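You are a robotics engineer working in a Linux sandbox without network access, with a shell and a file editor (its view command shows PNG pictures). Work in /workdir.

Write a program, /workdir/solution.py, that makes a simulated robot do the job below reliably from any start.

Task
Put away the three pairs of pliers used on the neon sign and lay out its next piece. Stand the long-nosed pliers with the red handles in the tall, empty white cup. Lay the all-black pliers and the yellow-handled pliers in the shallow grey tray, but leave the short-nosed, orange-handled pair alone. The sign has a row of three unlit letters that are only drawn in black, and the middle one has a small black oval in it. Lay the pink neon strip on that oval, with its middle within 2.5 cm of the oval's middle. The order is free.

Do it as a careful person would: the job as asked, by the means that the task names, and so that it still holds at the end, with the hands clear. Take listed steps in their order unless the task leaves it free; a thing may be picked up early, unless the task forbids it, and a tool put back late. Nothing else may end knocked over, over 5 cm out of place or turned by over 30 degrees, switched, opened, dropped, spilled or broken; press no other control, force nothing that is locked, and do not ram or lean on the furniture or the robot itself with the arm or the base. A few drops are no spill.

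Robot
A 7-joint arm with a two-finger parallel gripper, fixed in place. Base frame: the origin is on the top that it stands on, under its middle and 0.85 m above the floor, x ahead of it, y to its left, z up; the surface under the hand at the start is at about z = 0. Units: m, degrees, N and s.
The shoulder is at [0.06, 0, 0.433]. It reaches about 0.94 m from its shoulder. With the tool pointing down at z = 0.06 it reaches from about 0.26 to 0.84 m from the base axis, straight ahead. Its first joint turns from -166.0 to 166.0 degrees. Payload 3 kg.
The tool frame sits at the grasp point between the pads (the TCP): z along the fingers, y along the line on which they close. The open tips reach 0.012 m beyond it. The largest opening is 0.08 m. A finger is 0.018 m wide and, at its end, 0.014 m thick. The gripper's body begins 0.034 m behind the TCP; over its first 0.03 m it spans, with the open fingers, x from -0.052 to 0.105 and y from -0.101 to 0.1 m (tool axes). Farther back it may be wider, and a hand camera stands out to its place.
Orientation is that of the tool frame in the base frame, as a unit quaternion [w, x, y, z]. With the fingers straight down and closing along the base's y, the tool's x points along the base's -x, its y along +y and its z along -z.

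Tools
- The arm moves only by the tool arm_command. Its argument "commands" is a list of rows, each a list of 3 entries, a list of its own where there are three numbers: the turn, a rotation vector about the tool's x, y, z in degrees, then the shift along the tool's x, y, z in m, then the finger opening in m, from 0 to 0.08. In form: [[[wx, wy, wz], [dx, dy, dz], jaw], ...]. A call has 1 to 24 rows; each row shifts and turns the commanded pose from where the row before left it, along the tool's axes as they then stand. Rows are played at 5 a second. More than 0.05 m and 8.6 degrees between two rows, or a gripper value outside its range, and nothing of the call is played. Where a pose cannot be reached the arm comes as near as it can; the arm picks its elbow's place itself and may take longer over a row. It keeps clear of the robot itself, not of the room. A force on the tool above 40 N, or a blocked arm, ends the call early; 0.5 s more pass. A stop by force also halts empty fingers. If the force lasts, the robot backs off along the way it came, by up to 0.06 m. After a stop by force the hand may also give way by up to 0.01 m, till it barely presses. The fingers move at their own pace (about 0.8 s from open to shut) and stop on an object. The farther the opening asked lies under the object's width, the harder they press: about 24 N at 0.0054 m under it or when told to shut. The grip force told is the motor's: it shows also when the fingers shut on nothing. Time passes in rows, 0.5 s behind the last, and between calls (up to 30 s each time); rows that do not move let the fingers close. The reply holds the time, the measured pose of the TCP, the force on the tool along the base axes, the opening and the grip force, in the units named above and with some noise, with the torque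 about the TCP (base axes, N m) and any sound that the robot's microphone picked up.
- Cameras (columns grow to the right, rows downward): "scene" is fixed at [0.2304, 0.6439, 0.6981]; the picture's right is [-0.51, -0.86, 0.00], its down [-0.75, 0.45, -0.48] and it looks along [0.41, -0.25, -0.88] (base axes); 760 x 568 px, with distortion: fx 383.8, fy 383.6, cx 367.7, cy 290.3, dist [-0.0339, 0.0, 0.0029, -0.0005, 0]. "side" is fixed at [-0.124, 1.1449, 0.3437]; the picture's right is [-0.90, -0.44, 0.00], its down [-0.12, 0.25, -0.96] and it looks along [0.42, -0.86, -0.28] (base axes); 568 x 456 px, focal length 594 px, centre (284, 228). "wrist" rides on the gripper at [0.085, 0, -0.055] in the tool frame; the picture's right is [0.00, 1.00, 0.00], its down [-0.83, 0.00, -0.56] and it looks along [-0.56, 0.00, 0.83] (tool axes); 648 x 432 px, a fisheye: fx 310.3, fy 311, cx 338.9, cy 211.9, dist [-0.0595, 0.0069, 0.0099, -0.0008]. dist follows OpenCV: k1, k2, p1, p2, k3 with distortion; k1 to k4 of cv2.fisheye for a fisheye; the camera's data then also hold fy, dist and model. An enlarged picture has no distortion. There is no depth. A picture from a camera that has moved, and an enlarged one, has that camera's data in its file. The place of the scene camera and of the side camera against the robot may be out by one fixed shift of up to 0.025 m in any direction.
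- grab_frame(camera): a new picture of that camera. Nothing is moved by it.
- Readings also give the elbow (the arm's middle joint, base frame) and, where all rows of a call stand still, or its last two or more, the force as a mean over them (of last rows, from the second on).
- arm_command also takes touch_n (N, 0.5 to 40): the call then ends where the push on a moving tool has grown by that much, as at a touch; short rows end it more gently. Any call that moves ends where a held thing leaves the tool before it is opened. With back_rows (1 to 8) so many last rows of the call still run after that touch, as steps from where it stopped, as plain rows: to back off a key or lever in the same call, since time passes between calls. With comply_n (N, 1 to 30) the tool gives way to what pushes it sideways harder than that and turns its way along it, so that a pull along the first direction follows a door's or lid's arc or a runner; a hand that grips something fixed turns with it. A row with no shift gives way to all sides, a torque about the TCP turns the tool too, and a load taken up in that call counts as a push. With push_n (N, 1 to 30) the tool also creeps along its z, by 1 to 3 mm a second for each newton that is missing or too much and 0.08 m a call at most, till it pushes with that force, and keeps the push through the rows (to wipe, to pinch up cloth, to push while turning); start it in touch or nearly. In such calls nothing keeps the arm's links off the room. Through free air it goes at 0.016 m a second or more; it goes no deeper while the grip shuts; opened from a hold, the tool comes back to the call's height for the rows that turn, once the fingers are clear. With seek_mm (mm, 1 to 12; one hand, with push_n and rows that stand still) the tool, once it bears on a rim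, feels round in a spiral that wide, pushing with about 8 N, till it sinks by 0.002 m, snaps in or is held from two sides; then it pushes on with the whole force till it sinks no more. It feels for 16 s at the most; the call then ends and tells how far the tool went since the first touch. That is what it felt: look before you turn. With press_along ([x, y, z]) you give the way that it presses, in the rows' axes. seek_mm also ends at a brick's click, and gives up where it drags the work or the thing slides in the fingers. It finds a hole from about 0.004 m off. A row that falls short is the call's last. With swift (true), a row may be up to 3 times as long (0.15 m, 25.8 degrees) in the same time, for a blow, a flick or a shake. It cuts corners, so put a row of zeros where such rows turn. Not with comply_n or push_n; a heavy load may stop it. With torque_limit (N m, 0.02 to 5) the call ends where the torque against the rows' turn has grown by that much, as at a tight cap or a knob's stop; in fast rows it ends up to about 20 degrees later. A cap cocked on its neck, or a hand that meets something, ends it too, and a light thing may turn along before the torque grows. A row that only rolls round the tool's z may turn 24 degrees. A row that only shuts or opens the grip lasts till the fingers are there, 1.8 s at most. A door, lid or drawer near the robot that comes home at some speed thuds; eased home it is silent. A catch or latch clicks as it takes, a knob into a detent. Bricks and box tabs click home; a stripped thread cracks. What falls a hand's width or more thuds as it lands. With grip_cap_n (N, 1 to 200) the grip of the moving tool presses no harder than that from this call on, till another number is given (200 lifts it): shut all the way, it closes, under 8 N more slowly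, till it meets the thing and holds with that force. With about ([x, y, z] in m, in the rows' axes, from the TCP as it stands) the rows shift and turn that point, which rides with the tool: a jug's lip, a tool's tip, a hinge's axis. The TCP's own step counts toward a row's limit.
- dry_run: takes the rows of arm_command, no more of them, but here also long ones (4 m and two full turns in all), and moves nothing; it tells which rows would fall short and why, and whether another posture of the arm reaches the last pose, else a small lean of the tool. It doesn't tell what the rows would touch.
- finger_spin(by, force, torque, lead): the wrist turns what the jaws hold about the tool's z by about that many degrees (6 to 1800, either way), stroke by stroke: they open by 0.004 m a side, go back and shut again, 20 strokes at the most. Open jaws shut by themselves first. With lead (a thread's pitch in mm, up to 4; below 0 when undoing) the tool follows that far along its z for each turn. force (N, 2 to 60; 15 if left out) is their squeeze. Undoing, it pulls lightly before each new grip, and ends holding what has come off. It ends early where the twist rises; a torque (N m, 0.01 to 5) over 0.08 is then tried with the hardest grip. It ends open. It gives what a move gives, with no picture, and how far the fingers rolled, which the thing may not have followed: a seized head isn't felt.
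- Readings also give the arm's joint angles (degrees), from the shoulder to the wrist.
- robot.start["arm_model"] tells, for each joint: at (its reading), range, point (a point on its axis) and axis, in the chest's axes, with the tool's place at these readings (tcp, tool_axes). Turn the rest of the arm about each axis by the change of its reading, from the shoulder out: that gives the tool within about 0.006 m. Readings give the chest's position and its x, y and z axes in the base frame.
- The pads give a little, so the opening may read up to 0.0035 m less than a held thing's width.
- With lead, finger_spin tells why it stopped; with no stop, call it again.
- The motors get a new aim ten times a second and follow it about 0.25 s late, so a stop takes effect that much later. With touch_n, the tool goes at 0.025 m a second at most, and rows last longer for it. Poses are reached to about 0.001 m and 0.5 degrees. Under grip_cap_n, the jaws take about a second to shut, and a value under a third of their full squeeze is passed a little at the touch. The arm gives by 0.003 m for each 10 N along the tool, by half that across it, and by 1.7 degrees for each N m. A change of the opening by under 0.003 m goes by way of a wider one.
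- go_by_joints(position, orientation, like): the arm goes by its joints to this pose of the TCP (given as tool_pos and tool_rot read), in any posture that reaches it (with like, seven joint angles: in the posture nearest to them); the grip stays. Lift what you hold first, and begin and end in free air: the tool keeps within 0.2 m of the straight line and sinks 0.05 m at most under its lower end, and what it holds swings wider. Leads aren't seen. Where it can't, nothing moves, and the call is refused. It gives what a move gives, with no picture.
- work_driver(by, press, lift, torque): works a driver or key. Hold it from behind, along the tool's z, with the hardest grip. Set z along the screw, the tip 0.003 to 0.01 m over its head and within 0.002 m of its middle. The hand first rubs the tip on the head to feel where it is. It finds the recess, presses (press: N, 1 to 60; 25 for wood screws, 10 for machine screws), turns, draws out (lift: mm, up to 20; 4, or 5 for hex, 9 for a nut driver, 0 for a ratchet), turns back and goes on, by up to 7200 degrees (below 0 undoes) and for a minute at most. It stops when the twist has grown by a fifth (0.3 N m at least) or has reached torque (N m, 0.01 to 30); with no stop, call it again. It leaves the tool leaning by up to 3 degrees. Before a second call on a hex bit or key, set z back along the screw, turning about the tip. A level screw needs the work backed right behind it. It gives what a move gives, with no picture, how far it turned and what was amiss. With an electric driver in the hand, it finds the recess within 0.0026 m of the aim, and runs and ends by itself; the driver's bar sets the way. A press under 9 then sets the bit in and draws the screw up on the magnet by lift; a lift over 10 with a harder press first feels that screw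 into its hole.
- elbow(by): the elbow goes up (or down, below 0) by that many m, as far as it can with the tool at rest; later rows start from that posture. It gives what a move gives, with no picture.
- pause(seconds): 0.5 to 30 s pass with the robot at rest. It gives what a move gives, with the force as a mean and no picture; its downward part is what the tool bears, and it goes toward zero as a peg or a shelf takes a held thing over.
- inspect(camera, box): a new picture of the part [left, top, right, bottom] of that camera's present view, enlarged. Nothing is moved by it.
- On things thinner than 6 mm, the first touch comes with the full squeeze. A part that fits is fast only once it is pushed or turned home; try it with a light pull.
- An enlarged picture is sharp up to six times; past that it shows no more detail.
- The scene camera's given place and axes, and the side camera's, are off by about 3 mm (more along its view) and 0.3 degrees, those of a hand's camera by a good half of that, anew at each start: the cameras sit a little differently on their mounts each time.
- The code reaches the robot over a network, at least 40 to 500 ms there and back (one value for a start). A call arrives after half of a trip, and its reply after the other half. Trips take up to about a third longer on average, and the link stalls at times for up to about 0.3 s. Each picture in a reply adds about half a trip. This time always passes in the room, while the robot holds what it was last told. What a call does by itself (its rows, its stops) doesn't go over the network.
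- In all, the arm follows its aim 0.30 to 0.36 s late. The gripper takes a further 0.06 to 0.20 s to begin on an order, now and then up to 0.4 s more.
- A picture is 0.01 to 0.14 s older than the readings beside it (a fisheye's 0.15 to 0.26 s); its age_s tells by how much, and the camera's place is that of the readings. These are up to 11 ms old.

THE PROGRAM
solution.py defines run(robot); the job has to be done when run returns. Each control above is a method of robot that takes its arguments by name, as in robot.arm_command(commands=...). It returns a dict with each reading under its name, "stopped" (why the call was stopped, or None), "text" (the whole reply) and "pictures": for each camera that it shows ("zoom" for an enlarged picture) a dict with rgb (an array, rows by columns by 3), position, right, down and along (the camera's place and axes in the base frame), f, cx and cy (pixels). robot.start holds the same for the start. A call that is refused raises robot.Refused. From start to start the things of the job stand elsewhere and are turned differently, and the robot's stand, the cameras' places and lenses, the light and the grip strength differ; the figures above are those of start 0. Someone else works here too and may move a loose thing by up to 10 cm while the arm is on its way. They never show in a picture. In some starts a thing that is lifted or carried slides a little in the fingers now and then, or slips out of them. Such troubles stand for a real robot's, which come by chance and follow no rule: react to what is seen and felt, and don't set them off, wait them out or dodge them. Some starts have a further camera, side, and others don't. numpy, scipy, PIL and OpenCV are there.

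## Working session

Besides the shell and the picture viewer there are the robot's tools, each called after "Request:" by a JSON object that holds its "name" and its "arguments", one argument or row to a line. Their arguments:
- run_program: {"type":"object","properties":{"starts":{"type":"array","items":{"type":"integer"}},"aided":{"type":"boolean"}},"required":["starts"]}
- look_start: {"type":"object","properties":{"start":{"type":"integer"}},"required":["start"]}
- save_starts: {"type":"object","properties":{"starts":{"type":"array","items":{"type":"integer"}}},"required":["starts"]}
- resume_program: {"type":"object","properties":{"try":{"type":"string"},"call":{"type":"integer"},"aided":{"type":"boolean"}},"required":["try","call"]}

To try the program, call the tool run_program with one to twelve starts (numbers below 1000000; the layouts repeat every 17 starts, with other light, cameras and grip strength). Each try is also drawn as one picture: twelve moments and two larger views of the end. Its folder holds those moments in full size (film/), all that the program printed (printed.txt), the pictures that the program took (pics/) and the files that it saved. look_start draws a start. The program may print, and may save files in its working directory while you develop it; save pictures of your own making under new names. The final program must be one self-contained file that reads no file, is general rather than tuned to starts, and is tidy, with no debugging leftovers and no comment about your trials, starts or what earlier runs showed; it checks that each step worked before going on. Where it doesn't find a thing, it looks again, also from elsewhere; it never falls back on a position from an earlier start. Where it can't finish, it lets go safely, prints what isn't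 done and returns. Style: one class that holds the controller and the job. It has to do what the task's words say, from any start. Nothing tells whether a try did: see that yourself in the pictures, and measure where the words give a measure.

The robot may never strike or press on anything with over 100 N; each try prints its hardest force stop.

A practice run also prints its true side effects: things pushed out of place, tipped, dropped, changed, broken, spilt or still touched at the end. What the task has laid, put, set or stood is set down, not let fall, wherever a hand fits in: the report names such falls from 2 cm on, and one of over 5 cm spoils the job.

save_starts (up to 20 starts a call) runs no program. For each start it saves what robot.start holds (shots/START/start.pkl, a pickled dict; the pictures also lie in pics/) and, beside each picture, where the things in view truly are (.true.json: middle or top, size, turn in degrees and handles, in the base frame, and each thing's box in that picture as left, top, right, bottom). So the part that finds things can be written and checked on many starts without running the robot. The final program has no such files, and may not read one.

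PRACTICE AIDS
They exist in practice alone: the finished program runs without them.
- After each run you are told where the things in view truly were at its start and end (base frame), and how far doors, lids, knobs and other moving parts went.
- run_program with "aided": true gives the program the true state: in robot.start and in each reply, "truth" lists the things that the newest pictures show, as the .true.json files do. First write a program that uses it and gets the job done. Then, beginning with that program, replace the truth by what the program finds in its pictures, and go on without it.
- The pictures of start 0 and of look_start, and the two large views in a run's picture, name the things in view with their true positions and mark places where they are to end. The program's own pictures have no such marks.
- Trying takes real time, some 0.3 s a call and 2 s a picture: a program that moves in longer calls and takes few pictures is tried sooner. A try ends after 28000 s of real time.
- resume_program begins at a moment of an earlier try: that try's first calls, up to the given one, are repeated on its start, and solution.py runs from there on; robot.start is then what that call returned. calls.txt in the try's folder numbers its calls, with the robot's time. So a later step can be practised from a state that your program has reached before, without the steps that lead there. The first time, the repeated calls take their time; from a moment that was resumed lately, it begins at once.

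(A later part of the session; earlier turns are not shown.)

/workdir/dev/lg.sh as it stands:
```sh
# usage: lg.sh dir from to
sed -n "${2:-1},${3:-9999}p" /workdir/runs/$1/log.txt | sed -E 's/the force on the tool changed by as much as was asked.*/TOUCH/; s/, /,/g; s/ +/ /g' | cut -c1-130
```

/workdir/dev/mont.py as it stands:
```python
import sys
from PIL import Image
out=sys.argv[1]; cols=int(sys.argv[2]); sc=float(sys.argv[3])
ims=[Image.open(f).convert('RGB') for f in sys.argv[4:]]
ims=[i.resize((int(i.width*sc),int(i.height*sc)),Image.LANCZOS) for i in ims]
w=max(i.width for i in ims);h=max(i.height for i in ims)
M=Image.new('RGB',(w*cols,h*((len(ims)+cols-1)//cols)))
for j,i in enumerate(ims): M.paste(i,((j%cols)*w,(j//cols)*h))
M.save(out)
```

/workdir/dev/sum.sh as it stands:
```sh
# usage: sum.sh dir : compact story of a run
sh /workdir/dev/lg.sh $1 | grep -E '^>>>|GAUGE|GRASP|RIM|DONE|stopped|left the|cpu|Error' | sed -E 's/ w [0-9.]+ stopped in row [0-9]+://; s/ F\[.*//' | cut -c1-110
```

Request:
{"name": "run_program", "arguments": {
  "starts": [0,11,5],
  "aided": true
}}

```text
start 0: the program ran to its end; ended at 1039 s after 663 calls; force stops 0; side effects: none; picture: runs/009_start0/film.png
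truly, at the start (base frame, m): long nose pliers middle [0.45, 0.006, 0.009], turned -104.0 degrees; white pen cup top [0.163, 0.507, 0.004], turned 41.0 degrees; black side pliers middle [0.528, -0.007, 0.009], turned 87.0 degrees; tray for cut strokes top [0.412, 0.65, 0.003], turned 90.0 degrees; yellow and black pliers middle [0.578, -0.079, 0.009], turned 113.0 degrees; pink neon piece middle [0.397, 0.328, 0.01], turned 90.0 degrees; upper letter outline top [0.485, 0.193, 0.004], turned 90.0 degrees; glue bottle middle [0.65, 0.0, 0.044], turned 110.0 degrees; moving handle of the long nose pliers middle [0.471, 0.022, 0.009], turned to 0.0 degrees (shut 0.0, open 32.0); longer bendable neon piece middle [0.666, 0.132, 0.01], turned 84.0 degrees; moving handle of the black side pliers middle [0.51, -0.006, 0.009], turned to 0.0 degrees (shut 0.0, open 32.0); segment middle [0.667, 0.145, 0.01], turned to 0.0 degrees (shut -60.0, open 60.0); neon sign middle [0.622, 0.176, 0.008], turned 90.0 degrees; segment middle [0.668, 0.155, 0.01], turned to 0.0 degrees (shut -60.0, open 60.0); segment middle [0.669, 0.165, 0.01], turned to 0.0 degrees (shut -60.0, open 60.0); moving handle of the yellow and black pliers middle [0.563, -0.092, 0.009], turned to -0.0 degrees (shut 0.0, open 32.0)
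truly, at the end (base frame, m): long nose pliers middle [0.451, 0.004, 0.009], turned -109.0 degrees; white pen cup top [0.163, 0.507, 0.004], turned 41.0 degrees; black side pliers middle [0.523, 0.026, 0.009], turned 90.0 degrees; tray for cut strokes top [0.412, 0.65, 0.003], turned 90.0 degrees; yellow and black pliers middle [0.581, -0.078, 0.009], turned 108.0 degrees; pink neon piece middle [0.499, 0.173, 0.01], turned 33.0 degrees; upper letter outline top [0.485, 0.193, 0.004], turned 90.0 degrees; marker pen middle [0.23, 0.8, 0.009], turned 170.0 degrees; length of soft neon flex middle [0.186, 0.24, 0.005]
truly, parts that move: moving handle of the long nose pliers turns from 0 (shut) to 32 (open) degrees: 0 at the start, 0 to 1.4 on the way, 1.4 at the end; moving handle of the black side pliers turns from 0 (shut) to 32 (open) degrees: 0 at the start, 0 to 0.6 on the way, -0 at the end; segment turns from -60 (shut) to 60 (open) degrees: 0 at the start, 0 to 0 on the way, 0 at the end; segment turns from -60 (shut) to 60 (open) degrees: 0 at the start, 0 to 0 on the way, 0 at the end; segment turns from -60 (shut) to 60 (open) degrees: 0 at the start, 0 to 0 on the way, 0 at the end; moving handle of the yellow and black pliers turns from 0 (shut) to 32 (open) degrees: -0 at the start, -0 to -0 on the way, -0 at the end; segment turns from -60 (shut) to 60 (open) degrees: -0 at the start, -0 to -0 on the way, -0 at the end; segment turns from -60 (shut) to 60 (open) degrees: -0 at the start, -0 to -0 on the way, -0 at the end
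e tray: a pose is out of reach
yellow pliers into the tray: a pose is out of reach
yellow pliers into the tray: a pose is out of reach
red pliers into the cup: the fingers did not get round it
red pliers into the cup: the fingers did not get round it
red pliers into the cup: it slipped out of the fingers
red pliers into the cup: the fingers did not get round it
red pliers into the cup: the fingers did not get round it
red pliers into the cup: the fingers did not get round it
black pliers into the tray: a pose is out of reach
black pliers into the tray: a pose is out of reach
black pliers into the tray: a pose is out of reach
black pliers into the tray: a pose is out of reach
black pliers into the tray: a pose is out of reach
black pliers into the tray: a pose is out of reach
yellow pliers into the tray: a pose is out of reach
yellow pliers into the tray: a pose is out of reach
yellow pliers into the tray: a pose is out of reach
yellow pliers into the tray: a pose is out of reach
yellow pliers into the tray: a pose is out of reach
yellow pliers into the tray: a pose is out of reach
red pliers into the cup: the fingers did not get round it
red pliers into the cup: the fingers did not get round it
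red pliers into the cup: the fingers did not get round it
red pliers into the cup: the fingers did not get round it
red pliers into the cup: the fingers did not get round it
red pliers into the cup: the fingers did not get round it
black pliers into the tray: a pose is out of reach
black pliers into the tray: a pose is out of reach
black pliers into the tray: a pose is out of reach
black pliers into the tray: a pose is out of reach
black pliers into the tray: a pose is out of reach
black pliers into the tray: a pose is out of reach
yellow pliers into the tray: a pose is out of reach
yellow pliers into the tray: a pose is out of reach
yellow pliers into the tray: a pose is out of reach
yellow pliers into the tray: a pose is out of reach
yellow pliers into the tray: a pose is out of reach
yellow pliers into the tray: a pose is out of reach
red pliers into the cup: the fingers did not get round it
red pliers into the cup: the fingers did not get round it
red pliers into the cup: the fingers did not get round it
red pliers into the cup: it slipped out of the fingers
red pliers into the cup: the fingers did not get round it
red pliers into the cup: the fingers did not get round it
Not done: black pliers into the tray, yellow pliers into the tray, red pliers into the cup

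start 11: the program ran to its end; ended at 340 s after 197 calls; force stops 0; side effects: pliers long is still touched; pliers long arm is still touched; picture: runs/009_start11/film.png
truly, at the start (base frame, m): long nose pliers middle [0.45, 0.106, 0.009], turned -104.0 degrees; white pen cup top [0.159, 0.692, 0.004], turned 98.0 degrees; black side pliers middle [0.528, 0.093, 0.009], turned 87.0 degrees; tray for cut strokes top [0.413, 0.75, 0.003], turned 90.0 degrees; yellow and black pliers middle [0.578, 0.021, 0.009], turned 113.0 degrees; pink neon piece middle [0.397, 0.428, 0.01], turned 90.0 degrees; upper letter outline top [0.485, 0.292, 0.004], turned 90.0 degrees; soldering iron middle [0.398, -0.123, 0.107], turned -54.0 degrees; temperature dial middle [0.436, -0.179, 0.066], turned to 180.0 degrees (shut 0.0, open 270.0); moving handle of the yellow and black pliers middle [0.563, 0.008, 0.009], turned to -0.0 degrees (shut 0.0, open 32.0); soldering station switch middle [0.454, -0.168, 0.037], turned to 12.0 degrees (shut -12.0, open 12.0); moving handle of the black side pliers middle [0.51, 0.094, 0.009], turned to 0.0 degrees (shut 0.0, open 32.0); shorter bendable neon piece middle [0.654, -0.028, 0.01], turned -10.0 degrees; glue bottle middle [0.65, 0.1, 0.044], turned 110.0 degrees; moving handle of the long nose pliers middle [0.471, 0.122, 0.009], turned to 0.0 degrees (shut 0.0, open 32.0); soldering station middle [0.382, -0.17, 0.057], turned 119.0 degrees
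truly, at the end (base frame, m): long nose pliers middle [0.174, 0.68, 0.157], turned -25.0 degrees; white pen cup top [0.159, 0.692, 0.004], turned 98.0 degrees; black side pliers middle [0.53, 0.093, 0.009], turned 88.0 degrees; tray for cut strokes top [0.413, 0.75, 0.003], turned 90.0 degrees; yellow and black pliers middle [0.579, 0.021, 0.009], turned 112.0 degrees; pink neon piece middle [0.397, 0.428, 0.01], turned 90.0 degrees; upper letter outline top [0.485, 0.292, 0.004], turned 90.0 degrees; moving handle of the long nose pliers middle [0.177, 0.696, 0.178], turned to -0.0 degrees (shut 0.0, open 32.0); marker pen middle [0.23, 0.9, 0.009], turned 170.0 degrees; sponge middle [0.21, 1.03, 0.016]; length of soft neon flex middle [0.186, 0.339, 0.005]; small spray bottle trigger middle [0.21, 1.119, 0.18], turned to -0.0 degrees (shut 0.0, open 20.0)
truly, parts that move: temperature dial turns from 0 (shut) to 270 (open) degrees: 180 at the start, 180 to 180 on the way, 180 at the end; moving handle of the yellow and black pliers turns from 0 (shut) to 32 (open) degrees: -0 at the start, -0 to 0.1 on the way, 0.1 at the end; soldering station switch turns from -12 (shut) to 12 (open) degrees: 12 at the start, 12 to 12 on the way, 12 at the end; moving handle of the black side pliers turns from 0 (shut) to 32 (open) degrees: 0 at the start, 0 to 0.1 on the way, 0.1 at the end; moving handle of the long nose pliers turns from 0 (shut) to 32 (open) degrees: 0 at the start, 0 to 0 on the way, -0 at the end; segment turns from -60 (shut) to 60 (open) degrees: 0 at the start, 0 to 0 on the way, 0 at the end; segment turns from -60 (shut) to 60 (open) degrees: 0 at the start, 0 to 0 on the way, 0 at the end; segment turns from -60 (shut) to 60 (open) degrees: 0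 at the start, 0 to 0 on the way, 0 at the end
black pliers into the tray: a pose is out of reach
black pliers into the tray: a pose is out of reach
black pliers into the tray: a pose is out of reach
black pliers into the tray: a pose is out of reach
black pliers into the tray: a pose is out of reach
black pliers into the tray: a pose is out of reach
yellow pliers into the tray: the fingers did not get round it
yellow pliers into the tray: the fingers did not get round it
yellow pliers into the tray: the fingers did not get round it
yellow pliers into the tray: the fingers did not get round it
yellow pliers into the tray: the fingers did not get round it
yellow pliers into the tray: the fingers did not get round it
CRASH n rim_is_round_hand
    return self.agreement(picture, [layer], np.eye(3), ground(self.poses["cup"]) + shifts).max() > 0.35
           ~~~~~~~~~~~~~~^^^^^^^^^^^^^^^^^^^^^^^^^^^^^^^^^^^^^^^^^^^^^^^^^^^^^^^^^^^^^^^^^
  File "solution.py", line 789, in agreement
    r = super().agreement(p, L, *a)
  File "solution.py", line 366, in agreement
    across = rise(layer.normals)
  File "solution.py", line 362, in rise
    ways -= rays * (ways * rays).sum(axis=2, keepdims=True) / distances ** 2
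ValueError: non-broadcastable output operand with shape (72,3) doesn't match the broadcast shape (1875,72,3)

start 5: the program ran to its end; ended at 343 s after 198 calls; force stops 1, the hardest at 40 N; side effects: pliers long is still touched; pliers long arm is still touched; picture: runs/009_start5/film.png
truly, at the start (base frame, m): long nose pliers middle [0.322, -0.314, 0.009], turned -149.0 degrees; white pen cup top [0.348, 0.387, 0.004], turned 135.0 degrees; black side pliers middle [0.368, -0.379, 0.009], turned 42.0 degrees; tray for cut strokes top [0.751, 0.168, 0.003], turned 45.0 degrees; yellow and black pliers middle [0.353, -0.465, 0.009], turned 68.0 degrees; pink neon piece middle [0.512, -0.049, 0.01], turned 45.0 degrees; upper letter outline top [0.479, -0.207, 0.004], turned 45.0 degrees; moving handle of the long nose pliers middle [0.348, -0.317, 0.009], turned to 0.0 degrees (shut 0.0, open 32.0); moving handle of the black side pliers middle [0.356, -0.365, 0.009], turned to 0.0 degrees (shut 0.0, open 32.0); soldering iron middle [0.124, -0.439, 0.107], turned -99.0 degrees; glue bottle middle [0.46, -0.46, 0.044], turned 65.0 degrees; moving handle of the yellow and black pliers middle [0.333, -0.463, 0.009], turned to -0.0 degrees (shut 0.0, open 32.0); longer bendable neon piece middle [0.564, -0.377, 0.01], turned 39.0 degrees; segment middle [0.574, -0.37, 0.01], turned to 0.0 degrees (shut -60.0, open 60.0); neon sign middle [0.564, -0.315, 0.008], turned 45.0 degrees; segment middle [0.581, -0.363, 0.01], turned to 0.0 degrees (shut -60.0, open 60.0)
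truly, at the end (base frame, m): long nose pliers middle [0.353, 0.373, 0.156], turned -54.0 degrees; white pen cup top [0.348, 0.387, 0.004], turned 135.0 degrees; black side pliers middle [0.714, -0.157, 0.039], turned 10.0 degrees; tray for cut strokes top [0.751, 0.168, 0.003], turned 45.0 degrees; yellow and black pliers middle [0.354, -0.467, 0.009], turned 65.0 degrees; pink neon piece middle [0.512, -0.049, 0.01], turned 45.0 degrees; upper letter outline top [0.479, -0.207, 0.004], turned 45.0 degrees; moving handle of the long nose pliers middle [0.363, 0.385, 0.177], turned to -0.0 degrees (shut 0.0, open 32.0); length of soft neon flex middle [0.301, 0.038, 0.005]; marker pen middle [0.728, 0.403, 0.009], turned 125.0 degrees
truly, parts that move: moving handle of the long nose pliers turns from 0 (shut) to 32 (open) degrees: 0 at the start, 0 to 0 on the way, -0 at the end; moving handle of the black side pliers turns from 0 (shut) to 32 (open) degrees: 0 at the start, 0 to 4 on the way, 4 at the end; moving handle of the yellow and black pliers turns from 0 (shut) to 32 (open) degrees: -0 at the start, -0 to -0 on the way, -0 at the end; segment turns from -60 (shut) to 60 (open) degrees: 0 at the start, 0 to 0 on the way, 0 at the end; segment turns from -60 (shut) to 60 (open) degrees: 0 at the start, 0 to 0 on the way, 0 at the end; segment turns from -60 (shut) to 60 (open) degrees: 0 at the start, 0 to 0 on the way, 0 at the end; segment turns from -60 (shut) to 60 (open) degrees: -0 at the start, -0 to -0 on the way, -0 at the end; segment turns from -60 (shut) to 60 (open) degrees: -0 at the start, -0 to -0 on the way, -0 at the end
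black pliers into the tray: it slipped out of the fingers
black pliers into the tray: nothing like the black one was found
yellow pliers into the tray: a pose is out of reach
yellow pliers into the tray: a pose is out of reach
yellow pliers into the tray: a pose is out of reach
yellow pliers into the tray: a pose is out of reach
yellow pliers into the tray: a pose is out of reach
yellow pliers into the tray: a pose is out of reach
red pliers into the cup: it slipped out of the fingers
CRASH n rim_is_round_hand
    return self.agreement(picture, [layer], np.eye(3), ground(self.poses["cup"]) + shifts).max() > 0.35
           ~~~~~~~~~~~~~~^^^^^^^^^^^^^^^^^^^^^^^^^^^^^^^^^^^^^^^^^^^^^^^^^^^^^^^^^^^^^^^^^
  File "solution.py", line 789, in agreement
    r = super().agreement(p, L, *a)
  File "solution.py", line 366, in agreement
    across = rise(layer.normals)
  File "solution.py", line 362, in rise
    ways -= rays * (ways * rays).sum(axis=2, keepdims=True) / distances ** 2
ValueError: non-broadcastable output operand with shape (72,3) doesn't match the broadcast shape (1875,72,3)
```

```bash
cd /workdir; sh dev/lg.sh 009_start0 | sed -n '/GRASP black/,/>>>/p' | head -30; sh dev/lg.sh 009_start0 | grep -B9 -A2 'left the' | head -40; echo; sh dev/lg.sh 009_start5 | grep -B9 -A2 'left the' | head -40
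```

```text
 GRASP black [-0.058,0.0,0.0,0.0563,0.017]
#17 go_ t=45.8 [0.5224,-0.0029,0.1397] w 0.0801 [-0.1,21.8,-0.2,142.9,0.5,15.3,-89.1]
#18 arm t=46.7 [0.5222,-0.0022,0.11] w 0.0801 
#20 PIC
 match black 0 0.72 [0.526,0.051,87.6588,0.0]
 tubes 690
#21 arm t=49.9 [0.5239,0.0006,0.0999] w 0.053 
#22 arm t=53.2 [0.5237,0.0007,0.0353] w 0.053 
#23 arm t=56.9 [0.5234,0.0014,0.0164] w 0.053 stopped in row 15: TOUCH F[0.5,-0.2,1.0] 
#24 arm t=57.8 [0.523,0.0015,0.0174] w 0.0529 
#25 arm t=59.5 [0.5229,0.0014,0.0175] w 0.0387 
#26 arm t=61.0 [0.5241,0.0017,0.047] w 0.0387 
 TRUE black [0.531,-0.007,0.039,87.0,0.0] rel 0.0137
#27 arm t=62.5 [0.522,0.0013,0.1096] w 0.0387 
 TRUE black [0.528,-0.007,0.101,87.0,0.0] rel 0.0134
#28 arm t=63.6 [0.523,0.0012,0.14] w 0.0387 
 TRUE black [0.529,-0.008,0.132,87.0,0.0] rel 0.0136
#29 go_ t=67.0 [0.6103,0.5,0.3115] w 0.0387 [42.1,51.6,1.9,55.6,-4.8,82.2,-17.5]
 TRUE black [0.612,0.488,0.305,60.0,10.0] rel 0.0138
#31 PIC
 match tray 0 0.34 [0.4095,0.6506,179.479,0.0]
#32 go_ t=70.0 [0.6142,0.4998,0.3115] w 0.039 [41.9,52.9,1.8,53.4,-4.7,83.3,-17.3]
 TRUE black [0.616,0.488,0.305,60.0,10.0] rel 0.0136
#34 PIC
 match tray 0 0.35 [0.4109,0.6507,179.6158,0.0]
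>>> black pliers into the tray: a pose is out of reach
 GRASP black [-0.05,0.0,0.0,0.0513,0.017]
#277 go_ t=437.4 [0.5081,0.0378,0.1401] w 0.0799 [5.0,20.6,-0.2,145.3,-0.5,14.0,-91.6]
#278 arm t=438.3 [0.5087,0.0385,0.1091] w 0.0799 
#280 PIC
#173 arm t=267.5 [0.472,0.0733,0.1086] w 0.0801 
#175 PIC
 match red 0 0.89 [0.4533,-0.0164,257.7483,0.0]
 tubes 969
#176 arm t=270.6 [0.4734,0.0723,0.0997] w 0.054 
#177 arm t=273.9 [0.472,0.0735,0.0357] w 0.054 
#178 arm t=276.2 [0.4727,0.0741,0.0275] w 0.054 stopped in row 9: TOUCH F[-0.4,0.4,0.5] 
#179 arm t=277.1 [0.4721,0.0731,0.0285] w 0.054 
#180 arm t=278.6 [0.4722,0.0732,0.0285] w 0.0394 
#181 arm t=279.8 [0.4725,0.0734,0.0409] w 0.0001 stopped in row 3: the held thing left the tool F[-0.3,0.6,0.6] 
>>> red pliers into the cup: it slipped out of the fingers
#182 arm t=281.9 [0.4724,0.0735,0.0409] w 0.0802 
--
#612 arm t=958.4 [0.4738,0.0705,0.1101] w 0.0799 
#614 PIC
 match red 0 0.91 [0.4532,-0.0168,256.1781,0.0]
 tubes 984
#615 arm t=961.4 [0.4748,0.0724,0.1006] w 0.0582 
#616 arm t=964.9 [0.4754,0.0731,0.0349] w 0.0582 
#617 arm t=967.1 [0.4758,0.0733,0.0275] w 0.0578 stopped in row 8: TOUCH F[-0.6,-0.1,0.6] 
#618 arm t=968.0 [0.4752,0.0736,0.0283] w 0.058 
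#619 arm t=969.5 [0.4753,0.0736,0.0283] w 0.0392 
#620 arm t=970.7 [0.475,0.0733,0.0361] w 0.0 stopped in row 3: the held thing left the tool F[0.7,0.1,0.1] 
>>> red pliers into the cup: it slipped out of the fingers
#621 arm t=972.6 [0.4749,0.0734,0.036] w 0.0798 

#24 arm t=58.2 [0.3725,-0.3692,0.0174] w 0.053 
#25 arm t=59.9 [0.3722,-0.3689,0.0177] w 0.0383 
 TRUE black [0.37,-0.381,0.009,41.0,1.0] rel 0.0151
#26 arm t=61.4 [0.3713,-0.3689,0.0475] w 0.0383 
 TRUE black [0.369,-0.381,0.039,41.0,0.0] rel 0.015
#27 arm t=62.9 [0.3725,-0.3689,0.1092] w 0.0383 
 TRUE black [0.37,-0.381,0.101,41.0,0.0] rel 0.0148
#28 arm t=64.0 [0.3725,-0.3684,0.1399] w 0.0383 
 TRUE black [0.37,-0.38,0.132,41.0,0.0] rel 0.0143
#29 go_ t=67.3 [0.7738,-0.0795,0.3109] w 0.0001 the held thing left the tool F[0.7,-0.4,-0.6] [-5.3,44.2,-0.3,68.5,-3.3,76.8,-18.1
 TRUE black [0.714,-0.157,0.039,10.0,23.0] rel 0.289
>>> black pliers into the tray: it slipped out of the fingers
--
 tubes 930
#169 arm t=289.2 [0.3815,-0.2835,0.0998] w 0.0583 
#170 arm t=292.5 [0.3808,-0.2869,0.0363] w 0.0583 
#171 arm t=296.1 [0.3838,-0.287,0.0191] w 0.0583 stopped in row 15: TOUCH F[0.1,0.6,0.3] 
#172 arm t=297.0 [0.3831,-0.2866,0.0202] w 0.0583 
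#173 arm t=298.7 [0.3832,-0.2866,0.0202] w 0.0403 
 TRUE red [0.323,-0.319,0.009,-147.0,0.0] rel 0.0693
#174 arm t=300.0 [0.3822,-0.2857,0.0491] w 0.0375 
 TRUE red [0.324,-0.317,0.009,-147.0,0.0] rel 0.0773
#175 arm t=301.2 [0.383,-0.2858,0.0657] w 0.0003 stopped in row 3: the held thing left the tool F[-0.1,-0.7,1.0] 
>>> red pliers into the cup: it slipped out of the fingers
#176 arm t=303.2 [0.3831,-0.2855,0.0655] w 0.0796 
```

```bash
cd /workdir; sh dev/sum.sh 009_start11 | grep -A14 'GRASP yellow' | head -24; sh dev/sum.sh 009_start0 | grep -A14 'GRASP red' | head -16;  sh dev/lg.sh 009_start5 | grep -B3 'its limit'
```

```text
 GRASP yellow [-0.035,0.0,0.0,0.0553,0.017]
#84 arm t=139.6 [0.5751,0.0201,0.0264] TOUCH
>>> yellow pliers into the tray: the fingers did not get round it
 GRASP yellow [-0.043,0.0,0.0,0.0562,0.017]
#100 arm t=167.3 [0.5781,0.0123,0.0269] TOUCH
>>> yellow pliers into the tray: the fingers did not get round it
 GRASP yellow [-0.028,180.0,0.0,0.0575,0.017]
#117 arm t=197.4 [0.5706,0.0219,0.0265] TOUCH
>>> yellow pliers into the tray: the fingers did not get round it
 GRASP yellow [-0.052,0.0,0.0,0.0668,0.017]
#134 arm t=227.2 [0.5804,0.0042,0.0268] TOUCH
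>>> yellow pliers into the tray: the fingers did not get round it
 GRASP yellow [-0.062,0.0,0.0,0.0588,0.017]
#151 arm t=258.2 [0.5828,-0.0057,0.0266] TOUCH
>>> yellow pliers into the tray: the fingers did not get round it
 GRASP yellow [-0.035,180.0,0.0,0.0553,0.017]
#168 arm t=288.3 [0.5735,0.0154,0.0265] TOUCH
>>> yellow pliers into the tray: the fingers did not get round it
 GRASP red [-0.082,180.0,25.0,0.0515,0.017]
#185 arm t=317.2 [0.4717,0.1678,0.0191] TOUCH
 GAUGE red [-0.087,180.0,25.0,0.0526,0.0199] [-0.0008,0.0,0.0,0.0,0.0]
ValueError: non-broadcastable output operand with shape (72,3) doesn't match the broadcast shape (1875,72,3)
>>> CRASH n rim_is_round_hand
ValueError: non-broadcastable output operand with shape (72,3) doesn't match the broadcast shape (1875,72,3)
 GRASP red [-0.087,180.0,25.0,0.0515,0.017]
#145 arm t=225.4 [0.4715,0.0686,0.029] TOUCH
>>> red pliers into the cup: the fingers did not get round it
 GRASP red [-0.082,0.0,0.0,0.0535,0.017]
#161 arm t=249.7 [0.4657,0.0616,0.0265] TOUCH
>>> red pliers into the cup: the fingers did not get round it
 GRASP red [-0.092,180.0,25.0,0.0515,0.017]
#178 arm t=276.2 [0.4727,0.0741,0.0275] TOUCH
#181 arm t=279.8 [0.4725,0.0734,0.0409] the held thing left the tool
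>>> red pliers into the cup: it slipped out of the fingers
 GRASP red [-0.092,180.0,25.0,0.0555,0.017]
#192 arm t=298.8 [0.4764,0.0728,0.0286] TOUCH
>>> red pliers into the cup: the fingers did not get round it
 GRASP red [-0.087,0.0,0.0,0.0535,0.017]
#209 arm t=326.7 [0.4713,0.065,0.0264] TOUCH
>>> red pliers into the cup: the fingers did not get round it
 tubes 1100
#184 arm t=313.3 [0.3819,-0.2861,0.0999] w 0.0575 
#185 arm t=316.6 [0.3832,-0.2839,0.0346] w 0.0575 
#186 arm t=319.7 [0.3845,-0.2852,0.0191] w 0.0575 stopped in row 13: the force on the tool passed its limit at 40 N (the readings 
```

```bash
cd /workdir/dev; Y=($(ls ../runs/009_start0/pics/*zoom.png)); Z=($(ls ../runs/009_start11/pics/*zoom.png)); F=($(ls ../runs/009_start5/pics/*zoom.png)); python3 mont.py a.png 4 0.6 ${Y[6]} ${Z[-2]} ${Z[-1]} ${F[6]}; grep 'its limit' ../runs/009_start5/log.txt
```

```text
#186 arm t=319.7 [0.3845, -0.2852, 0.0191] w 0.0575 stopped in row 13: the force on the tool passed its limit at 40 N (the readings are from a F[0.9, 1.5, 1.7] 
```

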